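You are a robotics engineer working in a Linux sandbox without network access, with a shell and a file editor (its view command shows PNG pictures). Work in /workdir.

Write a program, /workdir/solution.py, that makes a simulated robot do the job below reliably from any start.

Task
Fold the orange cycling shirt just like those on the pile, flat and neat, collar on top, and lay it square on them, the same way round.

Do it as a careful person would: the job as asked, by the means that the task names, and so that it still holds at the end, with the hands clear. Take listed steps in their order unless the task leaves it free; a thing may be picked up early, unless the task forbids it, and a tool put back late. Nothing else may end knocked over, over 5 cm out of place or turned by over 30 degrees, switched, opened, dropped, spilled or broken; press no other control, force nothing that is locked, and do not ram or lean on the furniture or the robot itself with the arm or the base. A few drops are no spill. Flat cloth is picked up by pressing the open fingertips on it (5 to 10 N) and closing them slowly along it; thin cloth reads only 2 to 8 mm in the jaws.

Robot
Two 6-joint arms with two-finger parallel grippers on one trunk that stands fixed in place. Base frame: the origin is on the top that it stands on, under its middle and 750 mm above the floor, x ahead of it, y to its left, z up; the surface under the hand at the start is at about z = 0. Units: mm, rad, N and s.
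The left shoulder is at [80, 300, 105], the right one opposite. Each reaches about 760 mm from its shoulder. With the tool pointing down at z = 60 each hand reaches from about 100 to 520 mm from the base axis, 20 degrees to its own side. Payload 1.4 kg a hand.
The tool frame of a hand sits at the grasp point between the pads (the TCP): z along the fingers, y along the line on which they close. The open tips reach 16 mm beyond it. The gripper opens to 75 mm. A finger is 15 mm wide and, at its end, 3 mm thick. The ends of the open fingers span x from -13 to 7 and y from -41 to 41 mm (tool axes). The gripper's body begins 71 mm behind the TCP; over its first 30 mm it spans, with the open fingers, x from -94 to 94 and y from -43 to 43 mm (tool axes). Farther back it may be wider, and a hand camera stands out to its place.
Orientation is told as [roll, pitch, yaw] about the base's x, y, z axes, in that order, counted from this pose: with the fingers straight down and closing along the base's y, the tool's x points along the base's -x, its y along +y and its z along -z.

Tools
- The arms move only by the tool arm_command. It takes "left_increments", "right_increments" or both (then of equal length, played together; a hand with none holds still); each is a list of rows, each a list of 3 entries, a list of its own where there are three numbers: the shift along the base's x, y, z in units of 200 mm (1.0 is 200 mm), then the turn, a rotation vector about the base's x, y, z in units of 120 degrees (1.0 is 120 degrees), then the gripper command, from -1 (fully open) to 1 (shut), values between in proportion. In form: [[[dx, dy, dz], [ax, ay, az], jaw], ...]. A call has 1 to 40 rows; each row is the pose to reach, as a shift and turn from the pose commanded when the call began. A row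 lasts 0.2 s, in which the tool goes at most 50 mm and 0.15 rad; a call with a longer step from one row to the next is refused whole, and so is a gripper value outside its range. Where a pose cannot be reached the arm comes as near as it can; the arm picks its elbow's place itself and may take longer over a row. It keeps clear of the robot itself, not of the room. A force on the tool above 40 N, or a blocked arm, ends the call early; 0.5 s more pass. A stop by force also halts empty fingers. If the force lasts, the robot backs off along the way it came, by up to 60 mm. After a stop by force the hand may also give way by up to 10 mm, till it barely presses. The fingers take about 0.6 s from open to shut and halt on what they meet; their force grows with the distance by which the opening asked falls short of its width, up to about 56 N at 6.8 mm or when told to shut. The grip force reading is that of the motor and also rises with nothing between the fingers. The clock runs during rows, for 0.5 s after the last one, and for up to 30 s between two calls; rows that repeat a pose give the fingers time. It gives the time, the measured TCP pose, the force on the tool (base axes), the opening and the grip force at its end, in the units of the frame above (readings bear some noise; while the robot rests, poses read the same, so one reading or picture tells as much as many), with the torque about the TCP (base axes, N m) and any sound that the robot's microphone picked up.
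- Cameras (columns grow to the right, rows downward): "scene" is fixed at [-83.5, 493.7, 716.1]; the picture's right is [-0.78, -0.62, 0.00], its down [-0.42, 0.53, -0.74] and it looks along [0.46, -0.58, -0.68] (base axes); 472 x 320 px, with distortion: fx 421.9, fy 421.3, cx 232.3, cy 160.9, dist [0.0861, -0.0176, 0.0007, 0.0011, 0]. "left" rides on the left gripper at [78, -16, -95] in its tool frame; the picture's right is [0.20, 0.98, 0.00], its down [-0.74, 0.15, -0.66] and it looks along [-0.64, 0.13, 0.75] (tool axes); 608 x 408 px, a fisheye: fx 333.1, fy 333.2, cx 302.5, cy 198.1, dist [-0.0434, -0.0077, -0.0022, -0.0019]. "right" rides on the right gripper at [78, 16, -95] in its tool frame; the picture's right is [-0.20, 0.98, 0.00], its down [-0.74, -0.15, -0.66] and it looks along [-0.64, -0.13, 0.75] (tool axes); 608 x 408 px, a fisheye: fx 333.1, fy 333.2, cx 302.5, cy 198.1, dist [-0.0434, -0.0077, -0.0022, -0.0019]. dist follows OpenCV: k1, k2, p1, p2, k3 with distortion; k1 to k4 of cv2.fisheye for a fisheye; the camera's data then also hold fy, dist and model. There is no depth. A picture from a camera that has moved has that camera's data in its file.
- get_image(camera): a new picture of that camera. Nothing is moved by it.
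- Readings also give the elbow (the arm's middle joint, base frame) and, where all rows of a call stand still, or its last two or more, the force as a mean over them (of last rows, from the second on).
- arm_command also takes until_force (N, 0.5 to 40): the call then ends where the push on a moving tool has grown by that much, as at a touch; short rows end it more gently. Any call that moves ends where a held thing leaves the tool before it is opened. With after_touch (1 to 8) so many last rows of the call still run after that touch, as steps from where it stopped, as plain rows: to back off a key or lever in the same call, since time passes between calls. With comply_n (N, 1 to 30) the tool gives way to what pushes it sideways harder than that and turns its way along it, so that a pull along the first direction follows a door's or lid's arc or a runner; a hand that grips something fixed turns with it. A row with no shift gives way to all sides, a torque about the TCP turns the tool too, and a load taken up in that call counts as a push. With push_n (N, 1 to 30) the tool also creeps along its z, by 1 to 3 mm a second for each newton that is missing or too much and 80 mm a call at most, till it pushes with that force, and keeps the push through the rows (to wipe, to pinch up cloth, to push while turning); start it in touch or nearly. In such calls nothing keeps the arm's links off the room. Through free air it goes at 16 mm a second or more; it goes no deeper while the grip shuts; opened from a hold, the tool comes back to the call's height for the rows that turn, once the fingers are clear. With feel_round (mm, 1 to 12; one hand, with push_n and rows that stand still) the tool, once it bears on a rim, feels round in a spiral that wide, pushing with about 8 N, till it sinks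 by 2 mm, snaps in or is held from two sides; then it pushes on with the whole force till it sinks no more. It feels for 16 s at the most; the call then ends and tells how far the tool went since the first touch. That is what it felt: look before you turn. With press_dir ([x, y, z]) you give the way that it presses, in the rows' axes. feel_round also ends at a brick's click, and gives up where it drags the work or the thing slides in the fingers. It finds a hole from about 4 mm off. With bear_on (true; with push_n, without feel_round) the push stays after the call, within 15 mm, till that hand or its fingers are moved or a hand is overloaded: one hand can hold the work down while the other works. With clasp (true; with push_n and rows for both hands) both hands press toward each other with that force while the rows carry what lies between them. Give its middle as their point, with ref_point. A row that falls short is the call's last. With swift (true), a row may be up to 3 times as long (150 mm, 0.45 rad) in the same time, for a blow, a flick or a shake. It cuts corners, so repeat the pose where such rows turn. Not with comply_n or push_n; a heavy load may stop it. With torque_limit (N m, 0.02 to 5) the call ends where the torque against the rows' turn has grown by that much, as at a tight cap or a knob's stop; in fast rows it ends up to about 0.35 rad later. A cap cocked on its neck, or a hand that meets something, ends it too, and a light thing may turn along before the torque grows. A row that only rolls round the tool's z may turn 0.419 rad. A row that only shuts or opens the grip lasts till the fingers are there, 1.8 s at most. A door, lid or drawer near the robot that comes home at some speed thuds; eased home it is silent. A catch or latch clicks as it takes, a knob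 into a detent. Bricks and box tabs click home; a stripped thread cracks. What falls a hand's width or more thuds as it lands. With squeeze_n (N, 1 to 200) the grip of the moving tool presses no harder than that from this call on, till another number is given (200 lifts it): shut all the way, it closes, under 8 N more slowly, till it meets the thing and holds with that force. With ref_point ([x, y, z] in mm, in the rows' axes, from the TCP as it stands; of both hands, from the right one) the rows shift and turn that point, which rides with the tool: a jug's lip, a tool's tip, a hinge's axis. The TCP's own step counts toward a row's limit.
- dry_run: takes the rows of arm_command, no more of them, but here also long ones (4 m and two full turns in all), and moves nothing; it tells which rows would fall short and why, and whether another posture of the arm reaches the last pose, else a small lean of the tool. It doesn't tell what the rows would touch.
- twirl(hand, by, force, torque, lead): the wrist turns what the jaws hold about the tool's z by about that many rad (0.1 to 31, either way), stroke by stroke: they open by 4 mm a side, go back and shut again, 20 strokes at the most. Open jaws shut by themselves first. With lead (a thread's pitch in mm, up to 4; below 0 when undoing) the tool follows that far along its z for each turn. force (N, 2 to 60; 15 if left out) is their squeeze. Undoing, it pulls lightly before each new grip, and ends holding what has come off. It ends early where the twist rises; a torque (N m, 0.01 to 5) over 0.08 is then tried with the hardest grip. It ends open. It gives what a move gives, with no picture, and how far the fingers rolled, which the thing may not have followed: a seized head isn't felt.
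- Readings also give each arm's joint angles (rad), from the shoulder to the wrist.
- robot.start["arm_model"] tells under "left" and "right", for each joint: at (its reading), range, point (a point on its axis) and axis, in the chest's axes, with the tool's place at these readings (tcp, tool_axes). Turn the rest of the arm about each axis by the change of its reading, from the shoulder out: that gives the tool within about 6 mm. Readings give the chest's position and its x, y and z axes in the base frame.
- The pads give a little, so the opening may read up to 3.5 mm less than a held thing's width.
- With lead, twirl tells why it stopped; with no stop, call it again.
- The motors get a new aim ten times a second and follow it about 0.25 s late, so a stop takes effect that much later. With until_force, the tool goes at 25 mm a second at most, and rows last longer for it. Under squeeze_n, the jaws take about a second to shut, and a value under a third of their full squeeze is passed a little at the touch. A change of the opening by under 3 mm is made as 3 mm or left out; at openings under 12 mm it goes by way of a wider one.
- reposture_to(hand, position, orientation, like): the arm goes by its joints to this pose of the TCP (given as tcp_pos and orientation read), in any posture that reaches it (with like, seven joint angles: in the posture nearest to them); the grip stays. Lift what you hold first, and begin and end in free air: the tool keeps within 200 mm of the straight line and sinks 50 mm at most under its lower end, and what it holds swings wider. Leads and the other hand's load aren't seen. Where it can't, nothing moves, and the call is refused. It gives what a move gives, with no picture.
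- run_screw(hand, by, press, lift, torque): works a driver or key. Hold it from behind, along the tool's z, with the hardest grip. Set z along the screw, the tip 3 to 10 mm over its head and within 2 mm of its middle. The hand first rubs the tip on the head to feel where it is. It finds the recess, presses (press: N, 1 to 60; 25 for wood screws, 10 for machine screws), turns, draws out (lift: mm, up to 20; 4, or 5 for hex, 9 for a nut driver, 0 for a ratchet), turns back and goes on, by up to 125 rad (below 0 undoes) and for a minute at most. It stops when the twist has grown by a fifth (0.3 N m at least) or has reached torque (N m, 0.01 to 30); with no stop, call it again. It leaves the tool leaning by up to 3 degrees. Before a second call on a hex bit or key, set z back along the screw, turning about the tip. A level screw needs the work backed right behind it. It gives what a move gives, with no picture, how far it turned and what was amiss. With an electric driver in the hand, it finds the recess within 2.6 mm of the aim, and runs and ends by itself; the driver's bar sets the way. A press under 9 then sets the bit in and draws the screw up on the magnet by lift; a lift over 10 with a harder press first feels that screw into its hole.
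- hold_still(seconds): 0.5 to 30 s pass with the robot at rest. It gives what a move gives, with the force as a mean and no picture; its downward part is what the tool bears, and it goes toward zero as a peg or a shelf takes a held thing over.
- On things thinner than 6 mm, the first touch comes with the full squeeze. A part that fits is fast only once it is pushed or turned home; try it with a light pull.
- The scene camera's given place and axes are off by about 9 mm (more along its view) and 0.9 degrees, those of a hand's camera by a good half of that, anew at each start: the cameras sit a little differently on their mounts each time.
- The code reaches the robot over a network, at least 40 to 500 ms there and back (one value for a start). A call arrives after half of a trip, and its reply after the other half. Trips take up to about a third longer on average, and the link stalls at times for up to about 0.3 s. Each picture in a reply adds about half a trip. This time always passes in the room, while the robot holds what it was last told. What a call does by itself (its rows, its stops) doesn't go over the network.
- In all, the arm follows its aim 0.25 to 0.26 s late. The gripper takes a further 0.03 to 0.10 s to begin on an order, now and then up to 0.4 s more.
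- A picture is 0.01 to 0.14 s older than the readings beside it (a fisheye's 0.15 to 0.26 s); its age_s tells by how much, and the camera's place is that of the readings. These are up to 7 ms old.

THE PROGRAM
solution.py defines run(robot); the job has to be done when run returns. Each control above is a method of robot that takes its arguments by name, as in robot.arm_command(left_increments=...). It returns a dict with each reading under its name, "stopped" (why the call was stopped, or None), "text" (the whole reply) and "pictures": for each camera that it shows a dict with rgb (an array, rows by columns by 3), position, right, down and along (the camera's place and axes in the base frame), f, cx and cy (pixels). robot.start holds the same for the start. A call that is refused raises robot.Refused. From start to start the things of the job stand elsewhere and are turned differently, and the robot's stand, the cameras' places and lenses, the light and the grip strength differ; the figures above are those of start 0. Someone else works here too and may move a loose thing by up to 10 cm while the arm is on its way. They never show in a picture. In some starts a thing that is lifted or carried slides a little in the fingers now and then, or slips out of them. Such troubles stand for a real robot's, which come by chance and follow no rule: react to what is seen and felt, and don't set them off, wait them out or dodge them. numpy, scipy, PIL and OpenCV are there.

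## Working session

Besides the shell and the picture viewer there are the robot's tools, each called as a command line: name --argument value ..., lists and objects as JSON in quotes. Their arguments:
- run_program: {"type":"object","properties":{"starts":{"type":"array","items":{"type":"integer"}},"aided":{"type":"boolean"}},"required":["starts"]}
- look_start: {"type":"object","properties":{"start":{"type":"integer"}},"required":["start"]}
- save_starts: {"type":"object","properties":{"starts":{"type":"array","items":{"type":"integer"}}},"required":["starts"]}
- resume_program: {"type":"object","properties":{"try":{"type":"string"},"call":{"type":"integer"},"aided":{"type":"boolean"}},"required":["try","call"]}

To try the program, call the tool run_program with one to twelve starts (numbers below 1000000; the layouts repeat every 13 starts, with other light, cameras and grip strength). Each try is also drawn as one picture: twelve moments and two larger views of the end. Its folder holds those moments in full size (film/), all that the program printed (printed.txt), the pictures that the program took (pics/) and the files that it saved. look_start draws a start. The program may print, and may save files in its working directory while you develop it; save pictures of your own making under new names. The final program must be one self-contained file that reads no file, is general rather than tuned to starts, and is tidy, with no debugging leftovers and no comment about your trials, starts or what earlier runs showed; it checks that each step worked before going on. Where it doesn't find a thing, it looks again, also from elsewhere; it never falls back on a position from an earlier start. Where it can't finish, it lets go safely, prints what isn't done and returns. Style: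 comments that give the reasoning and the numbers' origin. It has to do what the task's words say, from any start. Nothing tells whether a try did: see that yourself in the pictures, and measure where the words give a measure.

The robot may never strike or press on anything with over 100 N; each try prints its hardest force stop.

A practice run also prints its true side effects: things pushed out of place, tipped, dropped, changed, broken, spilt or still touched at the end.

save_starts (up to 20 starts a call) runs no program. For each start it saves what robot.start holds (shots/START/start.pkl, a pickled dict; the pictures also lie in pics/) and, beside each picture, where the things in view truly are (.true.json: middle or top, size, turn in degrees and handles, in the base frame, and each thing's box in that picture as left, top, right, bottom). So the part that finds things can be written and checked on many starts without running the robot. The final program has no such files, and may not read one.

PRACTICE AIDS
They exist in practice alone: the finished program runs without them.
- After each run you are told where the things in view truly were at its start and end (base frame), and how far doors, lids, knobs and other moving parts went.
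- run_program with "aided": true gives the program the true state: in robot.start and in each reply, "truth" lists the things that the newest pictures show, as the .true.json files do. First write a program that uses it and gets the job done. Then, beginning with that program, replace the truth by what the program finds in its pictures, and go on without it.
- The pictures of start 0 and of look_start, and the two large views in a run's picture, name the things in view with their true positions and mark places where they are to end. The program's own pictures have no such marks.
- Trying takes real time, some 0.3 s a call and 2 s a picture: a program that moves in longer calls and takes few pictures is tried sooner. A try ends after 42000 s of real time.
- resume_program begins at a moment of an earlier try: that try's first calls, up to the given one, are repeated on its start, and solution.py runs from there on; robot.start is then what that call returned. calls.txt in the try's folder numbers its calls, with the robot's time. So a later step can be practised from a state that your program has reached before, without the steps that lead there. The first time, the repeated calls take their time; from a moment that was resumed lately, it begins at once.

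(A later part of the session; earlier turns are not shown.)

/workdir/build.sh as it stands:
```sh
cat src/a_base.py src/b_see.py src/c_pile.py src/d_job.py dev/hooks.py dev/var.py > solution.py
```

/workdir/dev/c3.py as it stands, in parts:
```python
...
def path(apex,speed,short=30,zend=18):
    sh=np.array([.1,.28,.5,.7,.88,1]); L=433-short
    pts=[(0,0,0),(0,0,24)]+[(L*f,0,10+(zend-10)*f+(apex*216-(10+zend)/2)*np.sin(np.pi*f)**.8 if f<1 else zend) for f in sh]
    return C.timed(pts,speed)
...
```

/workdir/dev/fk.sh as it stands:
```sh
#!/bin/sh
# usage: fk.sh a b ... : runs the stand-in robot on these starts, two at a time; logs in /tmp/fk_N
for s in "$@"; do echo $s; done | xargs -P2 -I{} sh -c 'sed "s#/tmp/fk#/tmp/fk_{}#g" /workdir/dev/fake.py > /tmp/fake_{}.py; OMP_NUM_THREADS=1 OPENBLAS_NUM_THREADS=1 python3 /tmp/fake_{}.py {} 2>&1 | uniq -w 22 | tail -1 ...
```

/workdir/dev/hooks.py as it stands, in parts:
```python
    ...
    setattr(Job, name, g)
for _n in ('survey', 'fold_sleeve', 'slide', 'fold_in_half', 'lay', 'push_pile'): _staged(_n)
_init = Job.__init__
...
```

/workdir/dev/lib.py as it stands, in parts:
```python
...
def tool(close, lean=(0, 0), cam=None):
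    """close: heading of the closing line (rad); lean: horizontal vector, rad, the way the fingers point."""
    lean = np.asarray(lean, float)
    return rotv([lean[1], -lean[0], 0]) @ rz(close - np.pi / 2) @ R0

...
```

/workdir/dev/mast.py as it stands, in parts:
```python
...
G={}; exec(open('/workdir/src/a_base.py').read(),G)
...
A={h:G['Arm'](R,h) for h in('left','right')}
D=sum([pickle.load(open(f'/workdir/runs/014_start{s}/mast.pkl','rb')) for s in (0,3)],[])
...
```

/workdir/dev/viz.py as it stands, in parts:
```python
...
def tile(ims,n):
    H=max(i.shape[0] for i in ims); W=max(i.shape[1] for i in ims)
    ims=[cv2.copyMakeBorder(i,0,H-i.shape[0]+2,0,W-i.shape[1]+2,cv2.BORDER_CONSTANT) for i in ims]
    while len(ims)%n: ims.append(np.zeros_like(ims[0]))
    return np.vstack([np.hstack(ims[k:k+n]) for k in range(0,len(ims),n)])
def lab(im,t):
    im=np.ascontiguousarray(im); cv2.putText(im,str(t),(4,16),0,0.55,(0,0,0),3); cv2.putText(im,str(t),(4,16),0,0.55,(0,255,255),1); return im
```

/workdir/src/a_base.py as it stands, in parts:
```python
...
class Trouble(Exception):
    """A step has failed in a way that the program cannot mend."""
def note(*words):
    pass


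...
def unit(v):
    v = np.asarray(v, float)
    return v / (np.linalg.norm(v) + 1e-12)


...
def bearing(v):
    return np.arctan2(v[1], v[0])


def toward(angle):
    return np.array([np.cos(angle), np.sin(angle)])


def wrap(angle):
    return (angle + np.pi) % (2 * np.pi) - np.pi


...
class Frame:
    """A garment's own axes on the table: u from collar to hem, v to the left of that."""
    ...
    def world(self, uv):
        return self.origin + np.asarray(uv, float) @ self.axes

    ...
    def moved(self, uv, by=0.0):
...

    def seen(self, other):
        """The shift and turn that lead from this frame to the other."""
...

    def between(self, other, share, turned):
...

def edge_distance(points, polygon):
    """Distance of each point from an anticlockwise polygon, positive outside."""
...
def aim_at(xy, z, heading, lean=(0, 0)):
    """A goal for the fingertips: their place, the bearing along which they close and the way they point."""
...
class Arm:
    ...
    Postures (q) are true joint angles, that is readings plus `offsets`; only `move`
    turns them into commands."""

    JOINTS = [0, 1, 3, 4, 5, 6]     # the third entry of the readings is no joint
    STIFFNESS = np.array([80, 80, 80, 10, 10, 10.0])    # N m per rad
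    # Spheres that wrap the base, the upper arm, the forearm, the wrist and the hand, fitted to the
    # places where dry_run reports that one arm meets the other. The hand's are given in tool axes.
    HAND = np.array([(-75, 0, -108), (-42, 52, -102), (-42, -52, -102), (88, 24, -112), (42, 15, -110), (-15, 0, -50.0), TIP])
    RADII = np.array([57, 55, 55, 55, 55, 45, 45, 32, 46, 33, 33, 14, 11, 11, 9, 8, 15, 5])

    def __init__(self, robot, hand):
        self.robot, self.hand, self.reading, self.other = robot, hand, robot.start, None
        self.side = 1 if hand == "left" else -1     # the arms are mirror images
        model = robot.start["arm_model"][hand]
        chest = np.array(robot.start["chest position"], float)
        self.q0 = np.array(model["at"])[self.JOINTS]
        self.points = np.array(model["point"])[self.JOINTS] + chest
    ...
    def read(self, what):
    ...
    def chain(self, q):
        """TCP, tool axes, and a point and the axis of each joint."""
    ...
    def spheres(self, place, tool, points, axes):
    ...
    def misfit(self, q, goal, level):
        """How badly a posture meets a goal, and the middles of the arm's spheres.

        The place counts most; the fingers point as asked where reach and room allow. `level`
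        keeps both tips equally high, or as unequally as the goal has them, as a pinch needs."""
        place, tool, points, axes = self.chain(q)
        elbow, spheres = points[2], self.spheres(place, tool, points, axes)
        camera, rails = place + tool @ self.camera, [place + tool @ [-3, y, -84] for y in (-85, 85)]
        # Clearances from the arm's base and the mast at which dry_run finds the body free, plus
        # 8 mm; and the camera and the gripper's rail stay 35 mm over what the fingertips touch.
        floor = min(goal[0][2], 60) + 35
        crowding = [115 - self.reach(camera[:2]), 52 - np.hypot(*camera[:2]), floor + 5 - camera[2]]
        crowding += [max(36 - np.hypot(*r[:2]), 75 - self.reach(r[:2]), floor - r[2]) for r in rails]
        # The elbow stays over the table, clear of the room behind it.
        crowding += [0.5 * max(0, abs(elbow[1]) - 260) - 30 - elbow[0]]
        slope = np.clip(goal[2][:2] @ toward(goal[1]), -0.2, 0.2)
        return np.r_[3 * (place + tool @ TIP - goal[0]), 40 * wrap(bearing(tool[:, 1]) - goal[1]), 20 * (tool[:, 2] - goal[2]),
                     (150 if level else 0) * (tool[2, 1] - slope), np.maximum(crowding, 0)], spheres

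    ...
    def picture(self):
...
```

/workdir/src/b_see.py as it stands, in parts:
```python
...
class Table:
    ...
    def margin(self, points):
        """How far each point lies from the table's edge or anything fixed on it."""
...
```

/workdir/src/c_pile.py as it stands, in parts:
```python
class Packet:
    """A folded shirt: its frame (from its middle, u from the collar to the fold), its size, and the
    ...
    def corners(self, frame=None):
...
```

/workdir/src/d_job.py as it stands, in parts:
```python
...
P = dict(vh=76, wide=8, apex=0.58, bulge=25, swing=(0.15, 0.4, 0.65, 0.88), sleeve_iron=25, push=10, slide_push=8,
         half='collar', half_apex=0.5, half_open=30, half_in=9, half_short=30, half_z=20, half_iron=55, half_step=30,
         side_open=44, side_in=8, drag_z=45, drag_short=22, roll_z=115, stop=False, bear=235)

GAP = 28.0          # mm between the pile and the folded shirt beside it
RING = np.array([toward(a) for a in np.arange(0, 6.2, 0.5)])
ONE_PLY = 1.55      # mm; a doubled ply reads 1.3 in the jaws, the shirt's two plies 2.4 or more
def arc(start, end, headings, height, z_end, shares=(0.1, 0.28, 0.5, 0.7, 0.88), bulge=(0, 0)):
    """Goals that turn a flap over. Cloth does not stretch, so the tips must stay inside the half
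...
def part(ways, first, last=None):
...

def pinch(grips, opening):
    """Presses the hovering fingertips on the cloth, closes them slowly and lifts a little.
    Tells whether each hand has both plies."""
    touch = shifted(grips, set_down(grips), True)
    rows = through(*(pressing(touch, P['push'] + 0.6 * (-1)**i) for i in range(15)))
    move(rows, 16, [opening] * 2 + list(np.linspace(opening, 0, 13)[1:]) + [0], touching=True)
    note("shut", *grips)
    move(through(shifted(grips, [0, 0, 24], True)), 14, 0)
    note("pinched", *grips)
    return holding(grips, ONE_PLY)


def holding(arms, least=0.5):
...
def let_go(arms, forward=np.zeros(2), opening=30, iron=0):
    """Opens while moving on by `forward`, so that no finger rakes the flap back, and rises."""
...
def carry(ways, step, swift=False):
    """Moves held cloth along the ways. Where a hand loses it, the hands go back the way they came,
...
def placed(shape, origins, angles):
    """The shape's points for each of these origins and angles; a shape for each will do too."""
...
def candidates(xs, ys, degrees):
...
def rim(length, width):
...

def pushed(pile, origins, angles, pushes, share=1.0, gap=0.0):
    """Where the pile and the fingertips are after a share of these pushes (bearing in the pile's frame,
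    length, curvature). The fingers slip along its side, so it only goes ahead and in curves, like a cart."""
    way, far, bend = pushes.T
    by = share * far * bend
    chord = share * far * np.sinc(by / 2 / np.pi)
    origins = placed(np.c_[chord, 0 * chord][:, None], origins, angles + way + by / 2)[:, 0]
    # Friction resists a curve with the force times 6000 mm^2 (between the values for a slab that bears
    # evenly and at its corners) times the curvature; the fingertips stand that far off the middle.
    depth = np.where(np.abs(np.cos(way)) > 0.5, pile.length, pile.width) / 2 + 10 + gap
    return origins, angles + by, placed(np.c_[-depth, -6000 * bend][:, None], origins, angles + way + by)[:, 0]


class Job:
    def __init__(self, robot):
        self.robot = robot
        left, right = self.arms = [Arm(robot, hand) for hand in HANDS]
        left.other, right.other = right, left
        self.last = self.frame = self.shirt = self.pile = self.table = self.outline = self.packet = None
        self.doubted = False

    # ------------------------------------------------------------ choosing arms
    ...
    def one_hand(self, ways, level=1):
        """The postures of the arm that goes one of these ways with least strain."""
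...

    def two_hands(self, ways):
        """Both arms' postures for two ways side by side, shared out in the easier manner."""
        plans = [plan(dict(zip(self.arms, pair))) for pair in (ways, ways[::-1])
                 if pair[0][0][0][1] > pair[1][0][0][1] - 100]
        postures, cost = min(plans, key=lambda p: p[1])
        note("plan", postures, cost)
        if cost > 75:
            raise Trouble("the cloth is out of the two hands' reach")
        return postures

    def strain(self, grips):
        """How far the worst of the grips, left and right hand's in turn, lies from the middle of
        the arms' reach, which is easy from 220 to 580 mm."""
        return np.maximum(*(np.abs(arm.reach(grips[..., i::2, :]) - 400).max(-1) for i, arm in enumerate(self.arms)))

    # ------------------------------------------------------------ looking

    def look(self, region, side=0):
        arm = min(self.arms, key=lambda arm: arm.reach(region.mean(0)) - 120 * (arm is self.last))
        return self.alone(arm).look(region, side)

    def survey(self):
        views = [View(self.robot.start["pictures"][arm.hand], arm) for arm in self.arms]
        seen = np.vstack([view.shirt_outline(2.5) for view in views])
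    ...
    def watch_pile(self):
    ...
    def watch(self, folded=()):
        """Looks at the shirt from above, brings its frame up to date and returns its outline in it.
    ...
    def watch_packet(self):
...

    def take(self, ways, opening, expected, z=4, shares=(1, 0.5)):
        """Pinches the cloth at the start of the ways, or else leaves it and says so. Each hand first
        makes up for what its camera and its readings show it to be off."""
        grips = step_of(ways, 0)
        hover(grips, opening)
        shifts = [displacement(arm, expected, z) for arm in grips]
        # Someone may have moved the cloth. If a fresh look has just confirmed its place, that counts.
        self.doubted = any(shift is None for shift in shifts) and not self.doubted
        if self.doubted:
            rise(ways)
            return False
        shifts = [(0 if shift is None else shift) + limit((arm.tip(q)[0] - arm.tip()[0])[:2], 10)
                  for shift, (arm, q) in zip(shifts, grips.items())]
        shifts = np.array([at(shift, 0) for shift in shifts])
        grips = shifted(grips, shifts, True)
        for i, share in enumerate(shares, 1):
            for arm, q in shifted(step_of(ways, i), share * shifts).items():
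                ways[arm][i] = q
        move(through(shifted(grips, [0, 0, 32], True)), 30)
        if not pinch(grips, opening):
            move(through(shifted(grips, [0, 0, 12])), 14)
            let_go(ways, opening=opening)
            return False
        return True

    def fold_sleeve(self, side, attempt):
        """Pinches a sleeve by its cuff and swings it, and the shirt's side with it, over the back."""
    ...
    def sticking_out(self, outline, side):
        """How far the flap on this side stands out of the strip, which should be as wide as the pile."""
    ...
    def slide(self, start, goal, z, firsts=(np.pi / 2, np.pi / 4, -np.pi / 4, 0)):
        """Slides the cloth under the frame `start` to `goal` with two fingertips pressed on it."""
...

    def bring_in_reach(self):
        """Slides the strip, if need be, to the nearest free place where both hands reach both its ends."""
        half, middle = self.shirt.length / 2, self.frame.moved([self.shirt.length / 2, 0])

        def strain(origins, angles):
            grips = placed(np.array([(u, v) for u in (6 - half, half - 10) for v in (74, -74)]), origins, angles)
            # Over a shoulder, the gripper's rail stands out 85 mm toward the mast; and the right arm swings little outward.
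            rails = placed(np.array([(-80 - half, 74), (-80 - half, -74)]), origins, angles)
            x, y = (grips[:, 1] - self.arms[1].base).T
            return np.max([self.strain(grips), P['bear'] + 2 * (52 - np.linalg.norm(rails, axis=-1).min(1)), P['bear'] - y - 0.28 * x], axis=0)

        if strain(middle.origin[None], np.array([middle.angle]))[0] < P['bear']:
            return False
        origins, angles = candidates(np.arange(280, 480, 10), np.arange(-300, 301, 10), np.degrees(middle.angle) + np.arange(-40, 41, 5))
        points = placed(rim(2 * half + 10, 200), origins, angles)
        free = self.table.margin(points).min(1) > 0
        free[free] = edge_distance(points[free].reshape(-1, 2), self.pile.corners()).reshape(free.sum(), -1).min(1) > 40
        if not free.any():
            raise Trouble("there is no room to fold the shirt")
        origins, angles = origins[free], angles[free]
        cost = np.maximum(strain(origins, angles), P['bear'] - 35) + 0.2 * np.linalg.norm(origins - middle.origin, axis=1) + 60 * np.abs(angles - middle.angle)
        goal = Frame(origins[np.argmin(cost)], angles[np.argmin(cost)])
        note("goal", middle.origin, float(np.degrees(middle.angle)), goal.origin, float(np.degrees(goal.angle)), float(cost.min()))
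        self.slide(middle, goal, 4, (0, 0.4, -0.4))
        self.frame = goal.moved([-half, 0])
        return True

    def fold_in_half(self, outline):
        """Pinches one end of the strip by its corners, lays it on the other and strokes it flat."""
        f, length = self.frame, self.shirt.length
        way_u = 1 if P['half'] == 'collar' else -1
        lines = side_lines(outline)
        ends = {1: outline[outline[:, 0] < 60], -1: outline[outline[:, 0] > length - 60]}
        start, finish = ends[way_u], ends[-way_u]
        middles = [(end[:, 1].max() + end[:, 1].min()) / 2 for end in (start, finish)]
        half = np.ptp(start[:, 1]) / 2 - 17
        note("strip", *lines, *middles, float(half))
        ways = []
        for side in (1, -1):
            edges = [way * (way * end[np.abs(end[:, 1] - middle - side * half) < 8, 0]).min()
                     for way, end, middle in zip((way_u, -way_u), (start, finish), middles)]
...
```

```bash
cd /workdir; cat >> dev/mast.py <<'E'
import cv2
ims=[]
for zt in (-85,-110,-170):
    im=np.full((500,500,3),255,np.uint8)
    for r in (50,100,150): cv2.circle(im,(250,250),int(r*1.5),(220,220,220))
    for ph in (0,1):
      for d in D:
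        m=re.search(r'rows? (\d+)',d['text']); i=int(m.group(1))-1 if m else len(d['qs'])
        if m and ('body' not in d['text'] or i<2): continue
        a=A[d['hand']]
        for j,q in enumerate(d['qs'][:i+1]):
            if (j==i)!=ph: continue
            p,T=a.chain(q)[:2]; o=T.T@(-p); w=T[2]; x=o+w*(zt-o[2])/w[2]
            cv2.circle(im,(int(250+1.5*x[0]),int(250+1.5*x[1]*-a.side)),3 if ph else 1,((0,0,255) if d['op'] else (255,0,0)) if ph else (120,200,120),-1)
    ims.append(im)
cv2.imwrite('/workdir/dev/m.png',np.hstack(ims))
E
python3 dev/mast.py >/dev/null
```

```text
(no output)
```

View /workdir/dev/m.png

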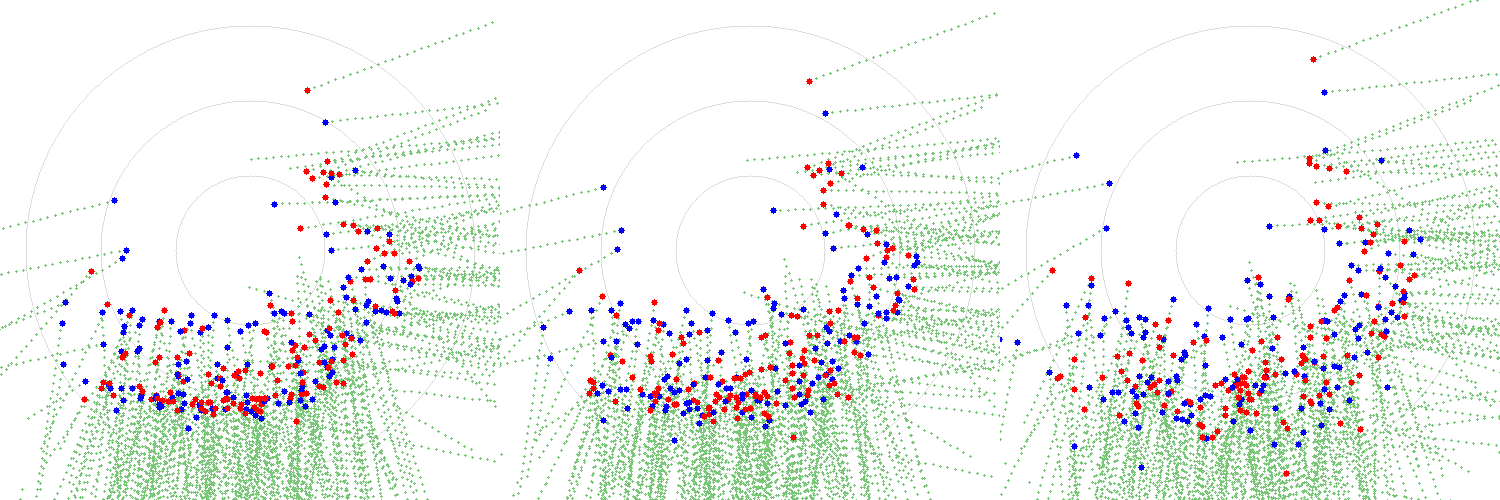

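```bash
cd /workdir; ls runs | grep 012 | tr '\n' ' '; python3 - <<'E'
exec(open('/workdir/dev/viz.py').read())
ims=[]
for d in sorted(glob.glob('/workdir/runs/012_start*')):
    s=d.split('start')[1]
    fi=sorted(glob.glob(d+'/v*final.jpg')); pk=sorted(glob.glob(d+'/v*pack.jpg'))
    if fi and pk: ims+=[lab(cv2.resize(cv2.imread(f),None,fx=.55,fy=.55,interpolation=cv2.INTER_AREA),s+' '+os.path.basename(f)[4:-4]) for f in (pk[-1],fi[0])]
m=tile(ims,6); cv2.imwrite('dev/m.png',m); print(m.shape)
E
grep -n "def lay" -A42 old/src12/d_job.py | cut -c1-200 | head -90
```

```text
012_start0 012_start1 012_start10 012_start12 012_start2 012_start3 012_start4 012_start5 012_start6 012_start7 012_start8 012_start9 (762, 1428, 3)
456:    def lay_strain(self, origins, angles):
457-        """`strain` over the pile, from where the shirt begins to touch it to where the hands let go."""
458-        half = self.pile.length / 2
459-        return self.strain(placed(np.array([(u, v) for u in (half - 14, -half - 20) for v in (62, -62)]), origins, angles))
460-
461-    def push_pile(self, cost):
462-        """Pushes the pile by its lowest shirt's edge: the first of the best one or two pushes toward
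463-        a place that `cost` finds good."""
464-        pile, f = self.pile, self.pile.frame
465-        kinds = np.array(list(itertools.product(np.arange(4) * np.pi / 2, np.arange(20, 340, 20), np.arange(-4, 4.1, 1) / 1000)))
466-
467-        def outcomes(origins, angles, pushes):
468-            fine = np.ones(len(pushes), bool)
469-            for share, gap in ((0, 30), (0.5, 0), (1, 0)):
470-                ends, turns, tips = pushed(pile, origins, angles, pushes, share, gap)
471-                fine &= np.abs(np.min([arm.reach(tips) for arm in self.arms], axis=0) - 375) < 165
472-                fine &= self.table.margin(placed(box(pile.length, pile.width), ends, turns)).min(1) > 10 * (share > 0) - 10
473-                if not self.packet.height:
474-                    for points, room in ((ends, pile.width / 2 + 30), (tips, 70)):
475-                        fine &= np.linalg.norm(points - self.packet.frame.origin, axis=1) > room + self.packet.length / 2
476-            return ends, turns, np.where(fine, 0.05 * pushes[:, 1] + 1500 * np.abs(pushes[:, 2]), np.inf)
477-
478-        ends, turns, effort = outcomes(f.origin[None], np.full(len(kinds), f.angle), kinds)
479-        total = effort + cost(ends, turns)
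480-        for i in np.flatnonzero(np.isfinite(effort)):
481-            then = outcomes(ends[i][None], np.full(len(kinds), turns[i]), kinds)
482-            total[i] = min(total[i], effort[i] + 20 + (then[2] + cost(*then[:2])).min())
483-        best = np.argmin(total)
484-        if not total[best] < cost(f.origin[None], np.array([f.angle]))[0]:
485-            return False
486-        way = []
487-        for share, gap in [(0, 30)] + [(s, 0) for s in np.linspace(0, 1, 6)]:
488-            _, (angle,), (tip,) = pushed(pile, f.origin[None], np.array([f.angle]), kinds[[best]], share, gap)
489-            ahead = toward(angle + kinds[best, 0])
490-            way.append(aim_at(tip, 8, bearing(ahead) + np.pi / 2, 0.4 * ahead))
491-        note("goal", kinds[best] * [2 / np.pi, 1, 1000], ends[best], float(np.degrees(wrap(turns[best]))), float(total[best]))
492-        ways = self.one_hand([way], 7)
493-        hover(shifted(step_of(ways, 0), [0, 0, 20]), 74)
494-        move(ways, 14, touching=True)
495-        move(through(shifted(step_of(ways, -1), at(-25 * ahead, 0))), 20)
496-        rise(ways)
497-        pile.frame = Frame(ends[best], turns[best])
498-        return True
--
541:    def lay(self, outline):
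542-        """Lifts the packet by the corners of its fold and lays it on the pile, collar up."""
543-        packet, goal, height = self.packet, self.pile.frame, self.pile.height
544-        near_fold = outline[outline[:, 0] > packet.length / 2 - 50, 1]
545-        f = packet.frame.moved([0, (near_fold.max() + near_fold.min()) / 2])
546-        outline = f.local(self.outline)
547-        half, hang = max(np.ptp(near_fold) / 2 - P['inset'], 58), packet.length - 10
548-        facing = np.sign(np.cos(f.angle - goal.angle))
549-        swing = wrap(goal.angle - f.angle + (facing < 0) * np.pi)
550-        end, top = self.pile.length / 2 - 18, height + hang + 18
551-        first = goal.moved([end - hang - P['lay_back'], 0])
552-        ways = []
553-        for side in (1, -1):
554-            fold = outline[(np.abs(outline[:, 1] - side * half) < 10) & (outline[:, 0] > 0), 0].max()
555-            held = f.moved([fold - P['fold_in'], 0])
556-            heading, inward = f.angle, -0.25 * side
557-            way = [aim_at(held.world([0, side * half]), packet.height + 2, heading, [-P['tilt'], inward] @ f.axes)]
558-            way += [aim_at(held.world([-0.2 * hang * s * s, side * half]), packet.height + 20 + (top - packet.height - 20) * s, heading, inward * f.axes[1])
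559-                    for s in (0.15, 0.45, 0.75, 1)]
560-            for s in (0.33, 0.67, 1):
561-                between = held.moved([-0.2 * hang, 0]).between(first, s, swing * s)
562-                way.append(aim_at(between.world([0, side * half]), top, heading + swing * s, inward * between.axes[1]))
563-            for s in (0.15, 0.35, 0.55, 0.75, 0.9, 1):
564-                z = height + P['drop'] + hang * (P['lay_slope'] * (1 - s) + (1 - P['lay_slope']) * np.sqrt(1 - s * s))
565-                way.append(aim_at(goal.world([end - (hang + P['lay_back']) * (1 - s), facing * side * half]), z, heading + swing,
566-                                  facing * inward * goal.axes[1]))
567-            ways.append(way)
568-        ways = self.two_hands(ways)
569-        if not self.take(ways, P['fold_open'], self.outline, packet.height + 9):
570-            return False
571-        for span, step in (((1, 5), 24), ((5, 8), 20), ((8, 11), 16), ((11, None), 15)):
572-            if not carry(part(ways, *span), step):
573-                return False
574-            note("apex", *ways)
575-        let_go(ways, 16 * goal.axes[0], 34, P['iron'])
576-        self.packet = Packet(goal, packet.length, packet.width, height)
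577-        return True
578-
579-    def run(self):
580-        self.survey()
581-        folded = []
582-        for side in (1, -1):
583-            for attempt in range(4 * bool(P['hem_first'])):
```

View /workdir/dev/m.png

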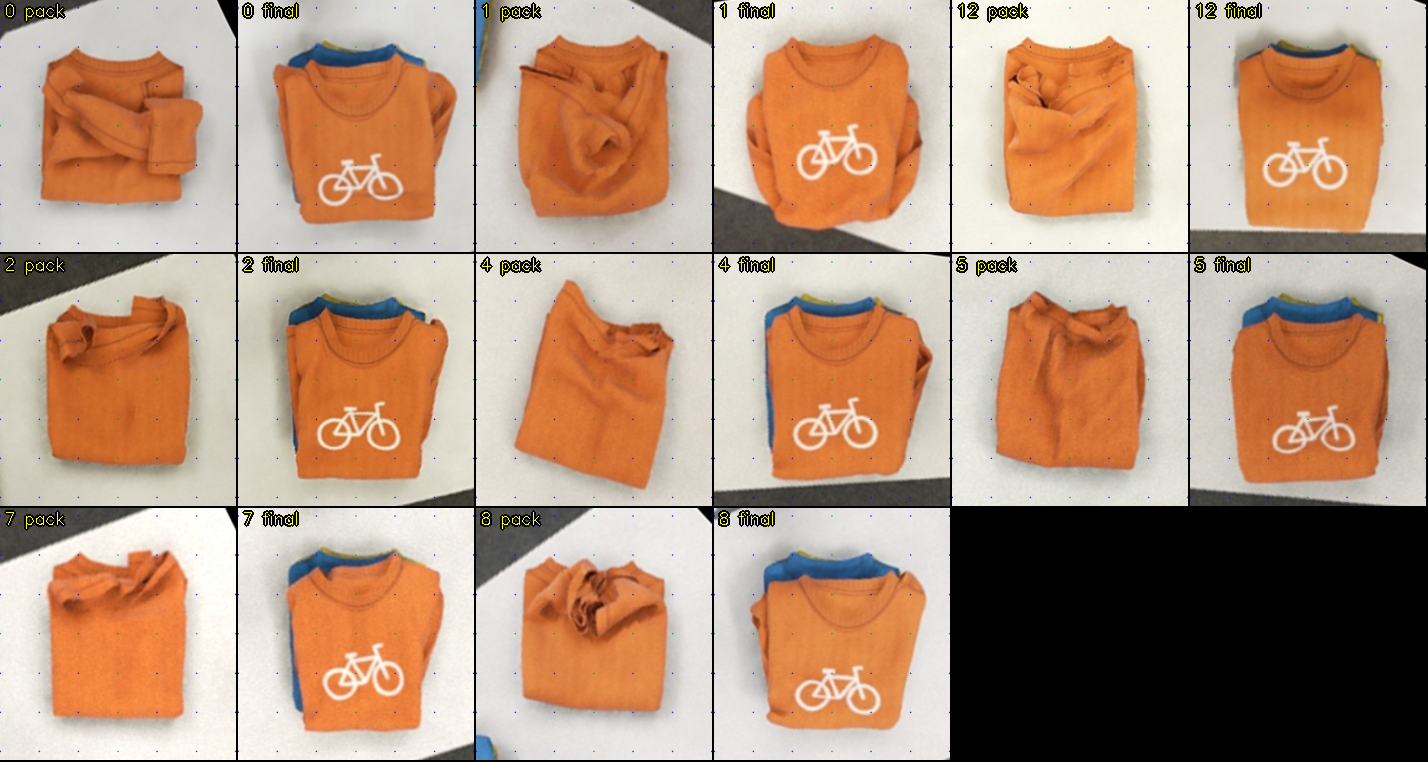

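```bash
cd /workdir; grep -n "^P = " -A4 old/src12/d_job.py; grep -h "GAP lay" runs/012_start*/log.txt | tr '\n' ';'; cat > dev/mast2.py <<'E'
exec(open('/workdir/dev/mast.py').read().split("print(D[0]")[0])
from scipy.optimize import least_squares
S=[]
for d in D:
    m=re.search(r'rows? (\d+)',d['text']); i=int(m.group(1))-1 if m else None
    if not m or 'body' not in d['text'] or i<2: continue
    a=A[d['hand']]; q=(d['qs'][i]+d['qs'][i-1])/2; ch=a.chain(q)
    pts=ch[0]+np.array([(x,y,-85) for x in(-90,-60,-30,0,30) for y in(-40,40)]+[(88,-24*a.side,-112),(78,-16*a.side,-95)])@ch[1].T
    S.append((a.spheres(*ch),pts,d))
sp=np.array([s[0] for s in S]); pts=np.array([s[1] for s in S]); RAD=G['Arm'].RADII
def parts(x):
    r=np.hypot(pts[...,0],pts[...,1]); foot=np.hypot(np.maximum(r-x[0],0),np.maximum(pts[...,2]-x[1],0))+np.minimum(r-x[0],0)*(pts[...,2]<x[1])-x[2]
    c=np.array([x[4],x[5]]); pole=np.linalg.norm(sp[...,:2]-c*sp[...,2:]/300,axis=-1)-RAD-x[3]
    pole2=np.linalg.norm(pts[...,:2]-c*pts[...,2:]/300,axis=-1)-x[6]
    return np.c_[foot.min(1),pole.min(1),pole2.min(1)],pole.argmin(1)
best=min((least_squares(lambda x:parts(x)[0].min(1),[50,h,10,p,0,0,10],loss='soft_l1',f_scale=4) for h in (80,110,140) for p in (0,20)),key=lambda f:f.cost)
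print(np.round(best.x,1),np.round(np.percentile(best.fun,[0,5,25,50,75,95,100]),1)); P,k=parts(best.x)
for j in range(3): m=P.argmin(1)==j; print(j,m.sum(),np.round(np.percentile(best.fun[m],[0,5,50,95,100]),1))
m=P.argmin(1)==1
for kk in np.unique(k[m]): print(' sphere',kk,(m&(k==kk)).sum(),np.round(np.percentile(best.fun[m&(k==kk)],[0,50,100])))
E
python3 dev/mast2.py
```

```text
5:P = dict(vh=80, wide=12, apex=0.7, push=10, half_apex=0.65, lay_back=15, lay_slope=0.85, hem_open=44, fold_open=44, fold_in=8,
6-         close_rows=12, u1=36, iron=16, drop=12, inset=26, hem_first=None, plough=0.45, hem_half=84, hem_dir=90, one_hand=False,
7-         tilt=0.13, plough_z=6)
8-
9-RING = np.array([toward(a) for a in np.arange(0, 6.2, 0.5)])
GAP lay 6.2 4.6;GAP lay 5.0 3.4;GAP lay 6.6 6.6;GAP lay 6.4 7.2;GAP lay 2.4 0.6;GAP lay 2.1 0.6;GAP lay 3.1 5.1;GAP lay 6.6 6.8;GAP lay 6.4 4.5;GAP lay 6.5 5.5;GAP lay 0.0 2.7;GAP lay 0.0 3.6;GAP lay 0.0 4.1;GAP lay 0.0 4.1;[55.3 91.6 12.   9.6  6.5 -3.9 18.5] [-38.3 -14.4  -5.7  -0.6   5.8  17.5  28. ]
0 146 [-38.3 -10.2  -0.    9.9  20. ]
1 69 [-31.4 -20.1  -1.   21.1  23.8]
2 62 [-16.4 -12.6  -1.8  21.2  28. ]
 sphere 6 6 [-21.  -2.   9.]
 sphere 7 7 [-31.   5.  22.]
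 sphere 8 7 [-27. -11.   5.]
 sphere 9 3 [-24. -19. -19.]
 sphere 11 2 [-14. -14. -13.]
 sphere 12 25 [-15.   9.  24.]
 sphere 14 17 [-14.  -2.   6.]
 sphere 15 2 [-1.  3.  7.]
```

```bash
cd /workdir; mkdir -p old/src13 && cp src/*.py dev/hooks.py dev/var.py old/src13/; python3 - <<'E'
s=open('src/a_base.py').read()
a=s.index("        camera, rails = place"); b=s.index("        # The elbow stays over")
s=s[:a]+"""        body = place + np.vstack([self.BODY, self.camera]) @ tool.T
        # Clearances from the arm's base, the mast's wide foot and its pole at which dry_run finds
        # the way free, plus 10 mm; and the hand and wrist stay well over what the fingertips touch.
        floor = min(goal[0][2], 60) + 48
        crowding = [*(112 - self.reach(body[:, :2])), *(76 - np.hypot(np.hypot(*body[:, :2].T), np.maximum(body[:, 2] - 105, 0))),
                    (30 + self.RADII - np.hypot(*spheres[:, :2].T)).max(), floor - body[:, 2].min(),
                    floor + (self.RADII - spheres[:, 2])[5:11].max()]
"""+s[b:]
s=s.replace("20 * (tool[:, 2] - goal[2]),\n","(40 if level else 20) * (tool[:, 2] - goal[2]),\n")
s=s.replace("    RADII = np.array","    BODY = np.array([(x, y, -85.0) for x in (-90, -30, 30) for y in (-40, 40)])\n    RADII = np.array")
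open('src/a_base.py','w').write(s)

s=open('src/d_job.py').read()
a=s.index("P = dict("); b=s.index("GAP = 28")
s=s[:a]+"""P = dict(vh=76, wide=8, apex=0.58, bulge=15, swing=(0.15, 0.4, 0.65, 0.88), sleeve_iron=15, push=10, slide_push=8,
         half='collar', half_apex=0.75, half_open=30, half_in=18, half_short=30, half_z=20, half_iron=55, half_swing=(0.1, 0.3, 0.55, 0.8, 0.94),
         how='hang', fold_open=44, fold_in=8, lay_slope=0.85, lay_short=33, drop=12, lay_iron=16, lay_step=18,
         side_open=44, side_in=8, drag_z=110, drag_short=22)

"""+s[b:]
a=s.index("def pushed(pile"); b=s.index("class Job:")
s=s[:a]+s[b:]
s=s.replace('''def pinch(grips, opening):''','''def pinch(grips, opening, least):''').replace("return holding(grips, ONE_PLY)","return holding(grips, least)")
s=s.replace("def take(self, ways, opening, expected, z=4, shares=(1, 0.5)):","def take(self, ways, opening, expected, z=4, shares=(1, 0.5), least=ONE_PLY):").replace("if not pinch(grips, opening):","if not pinch(grips, opening, least):")
a=s.index("    def two_hands(self"); b=s.index("    # ------------------------------------------------------------ looking")
s=s[:a]+s[b:]
a=s.index("    def bring_in_reach(self")
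s=s[:a]+'''    def bring_in_reach(self):
        """Slides the strip, if need be, to the nearest free place where a hand reaches both its ends."""
        half, middle = self.shirt.length / 2, self.frame.moved([self.shirt.length / 2, 0])

        def strain(origins, angles):
            collar, hem = np.moveaxis(placed(np.array([(18 - half, 0), (half - 20, 0)]), origins, angles), 1, 0)
            x, y = (collar - self.arms[1].base).T
            reach = [np.maximum(225 - arm.reach(collar), arm.reach(hem) - (615 if P['half'] == 'collar' else 560)) for arm in self.arms]
            # The hand needs 120 mm to the mast, and the right arm swings little outward.
            return np.max([np.min(reach, axis=0), (120 if P['half'] == 'collar' else 0) - np.hypot(*collar.T), -y - 0.42 * x], axis=0)

        if strain(middle.origin[None], np.array([middle.angle]))[0] < 0:
            return False
        x, y = middle.origin
        origins, angles = candidates(x + np.arange(-150, 151, 5), y + np.arange(-150, 151, 10), np.degrees(middle.angle) + np.arange(-20, 21, 10))
        points = placed(rim(2 * half - 40, 190), origins, angles)
        free = self.table.margin(points).min(1) > 0
        free[free] = edge_distance(points[free].reshape(-1, 2), self.pile.corners()).reshape(free.sum(), -1).min(1) > 40
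        if not free.any():
            raise Trouble("there is no room to fold the shirt")
        origins, angles = origins[free], angles[free]
        cost = np.maximum(strain(origins, angles), -12) + 0.1 * np.linalg.norm(origins - middle.origin, axis=1) + 100 * np.abs(angles - middle.angle)
        goal = Frame(origins[np.argmin(cost)], angles[np.argmin(cost)])
        note("goal", middle.origin, float(np.degrees(middle.angle)), goal.origin, float(np.degrees(goal.angle)), float(cost.min()))
        self.slide(middle, goal, 4, (0, 0.4, -0.4))
        self.frame = goal.moved([-half, 0])
        return True

    def fold_in_half(self, outline):
        """Pinches the middle of one end of the strip, swings it onto the other and strokes it flat."""
        f, length = self.frame, self.shirt.length
        way_u = 1 if P['half'] == 'collar' else -1
        ends = [(0, outline[outline[:, 0] < 60, 1]), (length, outline[outline[:, 0] > length - 60, 1])][::way_u]
        start, finish = (np.array([u, (v.max() + v.min()) / 2]) for u, v in ends)
        note("strip", start, finish, float(np.ptp(ends[0][1])), float(np.ptp(ends[1][1])))
        along = unit(finish - start)
        held, target = f.world(start + P['half_in'] * along), f.world(finish - P['half_short'] * along)
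        heading = bearing(target - held)
        ways = self.one_hand([[aim_at(held, 2, heading)] + arc(held, target, [heading] * 2, P['half_apex'] * length / 2, P['half_z'], P['half_swing'])])
        if not (self.take(ways, P['half_open'], self.outline, least=0.5 if way_u > 0 else ONE_PLY)
                and carry(part(ways, 1, -1), P.get('half_step', 125), 'half_step' not in P) and carry(part(ways, -1), 20)):
            return False
        note("laid", *ways)
        let_go(ways, 20 * toward(heading), 16, P['half_iron'] - 20)
        self.packet = Packet(Frame(f.world(finish - 100 * along), heading + np.pi), 0, 0)
        return True

    # ------------------------------------------------------------ stacking

    def beside(self, pile_frame):
        return pile_frame.moved([0, -(self.pile.width + self.packet.width) / 2 - GAP])

    def turn_round(self):
        """Turns the folded shirt the pile's way, on a free place near the pile."""
        packet, pile = self.packet, self.pile.frame
        radius = np.hypot(packet.length, packet.width) / 2
        origins, _ = candidates(np.arange(150, 480, 10), np.arange(-300, 301, 10), [0])
        room = np.minimum(self.table.margin(origins) + 10, edge_distance(origins, self.pile.corners(pile)) - 25)
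        reach = np.min([np.abs(arm.reach(origins) - 340) for arm in self.arms], axis=0)
        cost = np.linalg.norm(origins - self.beside(pile).origin, axis=1) + 5 * np.maximum(radius - room, 0) + 2 * np.maximum(reach - 90, 0)
        goal = Frame(origins[np.argmin(cost)], pile.angle)
        note("goal", goal.origin, float(np.degrees(goal.angle)), pile.origin)
        self.slide(packet.frame, goal, 6)
        packet.frame = goal

    def line_up(self):
        """Slides the folded shirt beside the pile; returns its outline there."""
        for _ in range(2):
            outline, goal = self.watch_packet(), self.beside(self.pile.frame)
            (u, v), angle = goal.seen(self.packet.frame)
            if abs(u) < 25 and -40 < v < 14 and abs(angle) < 0.2:
                break
            self.slide(self.packet.frame, goal, 6)
            self.packet.frame = goal
        else:
            outline = self.watch_packet()
        return outline

    def drag_on(self, outline):
        """Pinches the folded shirt's side and draws it up onto the pile."""
        packet, f, goal, height = self.packet, self.packet.frame, self.pile.frame, self.pile.height
        swing = wrap(goal.angle - f.angle)
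        edge = outline[np.abs(outline[:, 0]) < 10, 1].max()
        held, heading, end = f.world([0, edge - P['side_in']]), f.angle + np.pi / 2, goal.world([0, edge - P['drag_short']])
        z = P['drag_z']
        way = [aim_at(held + (end - held) * s, z, heading + swing * s) for s, z in
               ((0, 2), (0, 45), (0.1, height + 0.7 * z), (0.35, height + z), (0.6, height + 0.85 * z), (0.85, height + 12 + 0.3 * z), (1, height + 12))]
        ways = self.one_hand([way])
        if not (self.take(ways, P['side_open'], self.outline, 9, [1] * 2) and carry(part(ways, 1, 4), 18)):
            return False
        note("apex", *ways)
        if not carry(part(ways, 4), 18):
            return False
        let_go(ways, 8 * goal.axes[1], 40)
        self.packet = Packet(goal, packet.length, packet.width, height)
        return True

    def lay(self, outline):
        """Lifts the folded shirt by the middle of its fold, turns it round as it hangs and lays it on the pile."""
        packet, goal, height = self.packet, self.pile.frame, self.pile.height
        across = outline[outline[:, 0] > packet.length / 2 - 60, 1]
        middle = (across.max() + across.min()) / 2
        fold = outline[np.abs(outline[:, 1] - middle) < 12, 0].max()
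        held, hang = packet.frame.moved([fold - P['fold_in'], middle]), packet.length - 10
        top, lifted = height + hang + 18, held.moved([-0.25 * hang, 0])
        end = (self.pile.length + packet.length) / 4 - P['lay_short']
        first = end - hang + 12
        least = wrap(goal.angle - held.angle + (P['half'] == 'hem') * np.pi)
        ways = []
        for swing in (least, least - 2 * np.pi * np.sign(least)):
            way = [aim_at(held.origin, packet.height + 2, held.angle)]
            way += [aim_at(held.between(lifted, s * s, 0).origin, packet.height + 20 + (top - packet.height - 20) * s, held.angle) for s in (0.15, 0.55, 1)]
            way += [aim_at(lifted.between(goal.moved([first, 0]), s, 0).origin, top, held.angle + swing * s) for s in np.arange(1, 6) / 5]
            for s in (0.15, 0.35, 0.55, 0.75, 0.9, 1):
                z = height + P['drop'] + hang * (P['lay_slope'] * (1 - s) + (1 - P['lay_slope']) * np.sqrt(1 - s * s))
                way.append(aim_at(goal.world([first + (end - first) * s, 0]), z, held.angle + swing))
            ways.append(way)
        ways = self.one_hand(ways)
        if not self.take(ways, P['fold_open'], self.outline, packet.height + 9):
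            return False
        for span, step in (((1, 4), 28), ((4, 9), 30), ((9, 12), P['lay_step']), ((12, None), P['lay_step'])):
            if not carry(part(ways, *span), step):
                return False
            if span[0] in (4, 9):
                note("apex", *ways)
        let_go(ways, 16 * goal.axes[0], 34, P['lay_iron'])
        self.packet = Packet(goal, packet.length, packet.width, height)
        return True

    def run(self):
        self.survey()
        folded = []
        for side in (1, -1):
            for attempt in range(4):
                if folded or attempt:
                    self.watch(folded)
                if self.fold_sleeve(side, attempt):
                    break
            else:
                raise Trouble("a sleeve could not be pinched")
            folded.append(side)
        outline = self.watch(folded)
        for side in (1, -1):
            self.sticking_out(outline, side)
        if self.bring_in_reach():
            outline = self.watch(folded)
        for attempt in range(3):
            if self.fold_in_half(outline):
                break
            outline = self.watch(folded)
        else:
            raise Trouble("the end of the shirt could not be pinched")
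        self.watch_pile()
        outline = self.watch_packet()
        if P['how'] == 'side':
            self.turn_round()
        for attempt in range(3):
            if self.drag_on(self.line_up()) if P['how'] == 'side' else self.lay(self.watch_packet() if attempt else outline):
                break
        else:
            raise Trouble("the folded shirt could not be lifted")
        self.watch_packet()
        note("final", self, self.last.picture())


def run(robot):
    job = Job(robot)
    try:
        job.run()
    except Trouble as trouble:
        print("Not done:", trouble)
'''
open('src/d_job.py','w').write(s)
s=open('dev/hooks.py').read()
s=s.replace("'lay', 'push_pile')","'lay', 'drag_on')")
open('dev/hooks.py','w').write(s)
E
cat > dev/var.py <<'E'
SNAP=dict(fold_in_half=('laid',),lay=('apex',),drag_on=('apex',)); SCENE=('lay','fold_in_half','drag_on')
VARIANTS={0:{},1:dict(half_apex=.55,fold_open=30,fold_in=18,lay_slope=.5),2:dict(half='hem'),3:dict(how='side',half_apex=.9,half_step=45),
7:dict(half_in=10,fold_open=56,fold_in=10,lay_step=35,sleeve_iron=0),8:dict(how='side',drag_z=150,side_open=56,half_short=15),9:dict(half='hem',half_apex=.55,lay_slope=.5,fold_open=36,fold_in=4),
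4:dict(half_short=15),5:dict(half_apex=.9,lay_slope=1,drop=20,lay_iron=30,sleeve_iron=0),6:dict(how='side',drag_z=80,side_open=56,side_in=2,half_z=26),
10:dict(half_apex=.9,half_step=45,fold_open=36,fold_in=4,lay_slope=.3),12:dict(half_open=22,half_in=13,half_iron=70,half_z=16,fold_open=44,fold_in=24,half_short=5)}
E
sh build.sh; time sh dev/fk.sh 0 1 2 3 7 8 9 4 5 6 10 12 | cut -c1-250
```

```text
start 1 sim 146 cpu 12.8 l11.3 r0.0 GOAL [309.96  32.23] -0.78 [324.96  42.23] -0.78 -10.2 r0.0 l4.1 l38.1
   !!! arms close 6 fold_sleeve 12 18 False
   !!! arms close 8 fold_sleeve 13 18 False
   !!! arms close 6 fold_sleeve 14 18 False
   !!! arms close 8 fold_sleeve 15 18 False
   !!! arms close 6 fold_sleeve 16 18 False
   !!! arms close 8 fold_sleeve 17 18 False
   !!! arms close 5 fold_sleeve 0 6 False
   !!! arms close 9 fold_sleeve 2 6 False
   !!! arms close 15 fold_sleeve 3 6 False
   !!! arms close 16 fold_sleeve 5 6 False
   !!! arms close 10 fold_sleeve 0 5 True
start 0 sim 142 cpu 14.0 l1.9 l19.0 GOAL [293.81 -19.8 ] -7.47 [328.81  -9.8 ] -7.47 -8.36 l0.0 l7.2 l12.2
Not done: the cloth is out of reach
start 2 sim 95 cpu 11.4 l11.2 l14.8 l19.3
start 3 sim 167 cpu 21.2 l9.5 r0.0 GOAL [308.99  12.35] 2.7 [333.99  12.35] 2.7 -9.5 r0.0 r7.1 GOAL [280. 180.] 333.21 [294.79 457.8 ] l0.0 l9.9 l0.7
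start 7 sim 143 cpu 12.6 l8.8 r15.0 GOAL [288.27  -8.97] -0.6 [333.27  -8.97] -0.6 -7.5 r0.0 r5.8 l33.8
Not done: the cloth is out of reach
start 9 sim 94 cpu 7.8 l8.9 l0.0 l15.8
start 8 sim 164 cpu 16.5 l6.7 r4.4 GOAL [297.04 -11.36] 5.77 [327.04 -11.36] 5.77 -9.0 r0.0 r6.9 GOAL [320. 140.] 356.11 [336.38 401.11] l0.0 l0.0 l4.1
start 4 sim 137 cpu 9.7 r0.0 r2.5 r6.2 r10.2
start 5 sim 135 cpu 11.9 r0.0 r0.0 r12.1 r10.1
start 6 sim 173 cpu 15.7 r0.0 r20.3 GOAL [ 507.89 -321.68] 13.62 [ 472.89 -331.68] 13.62 -4.36 r0.0 r7.4 GOAL [ 430. -100.] 47.06 [269.37 106.3 ] r5.7 r0.0 l0.0
start 10 sim 135 cpu 12.9 r0.0 r5.2 r10.0 r10.2
start 12 sim 136 cpu 11.7 r0.0 r0.0 r9.8 r10.2
real	1m26.839s
user	2m43.488s
sys	0m1.986s
```

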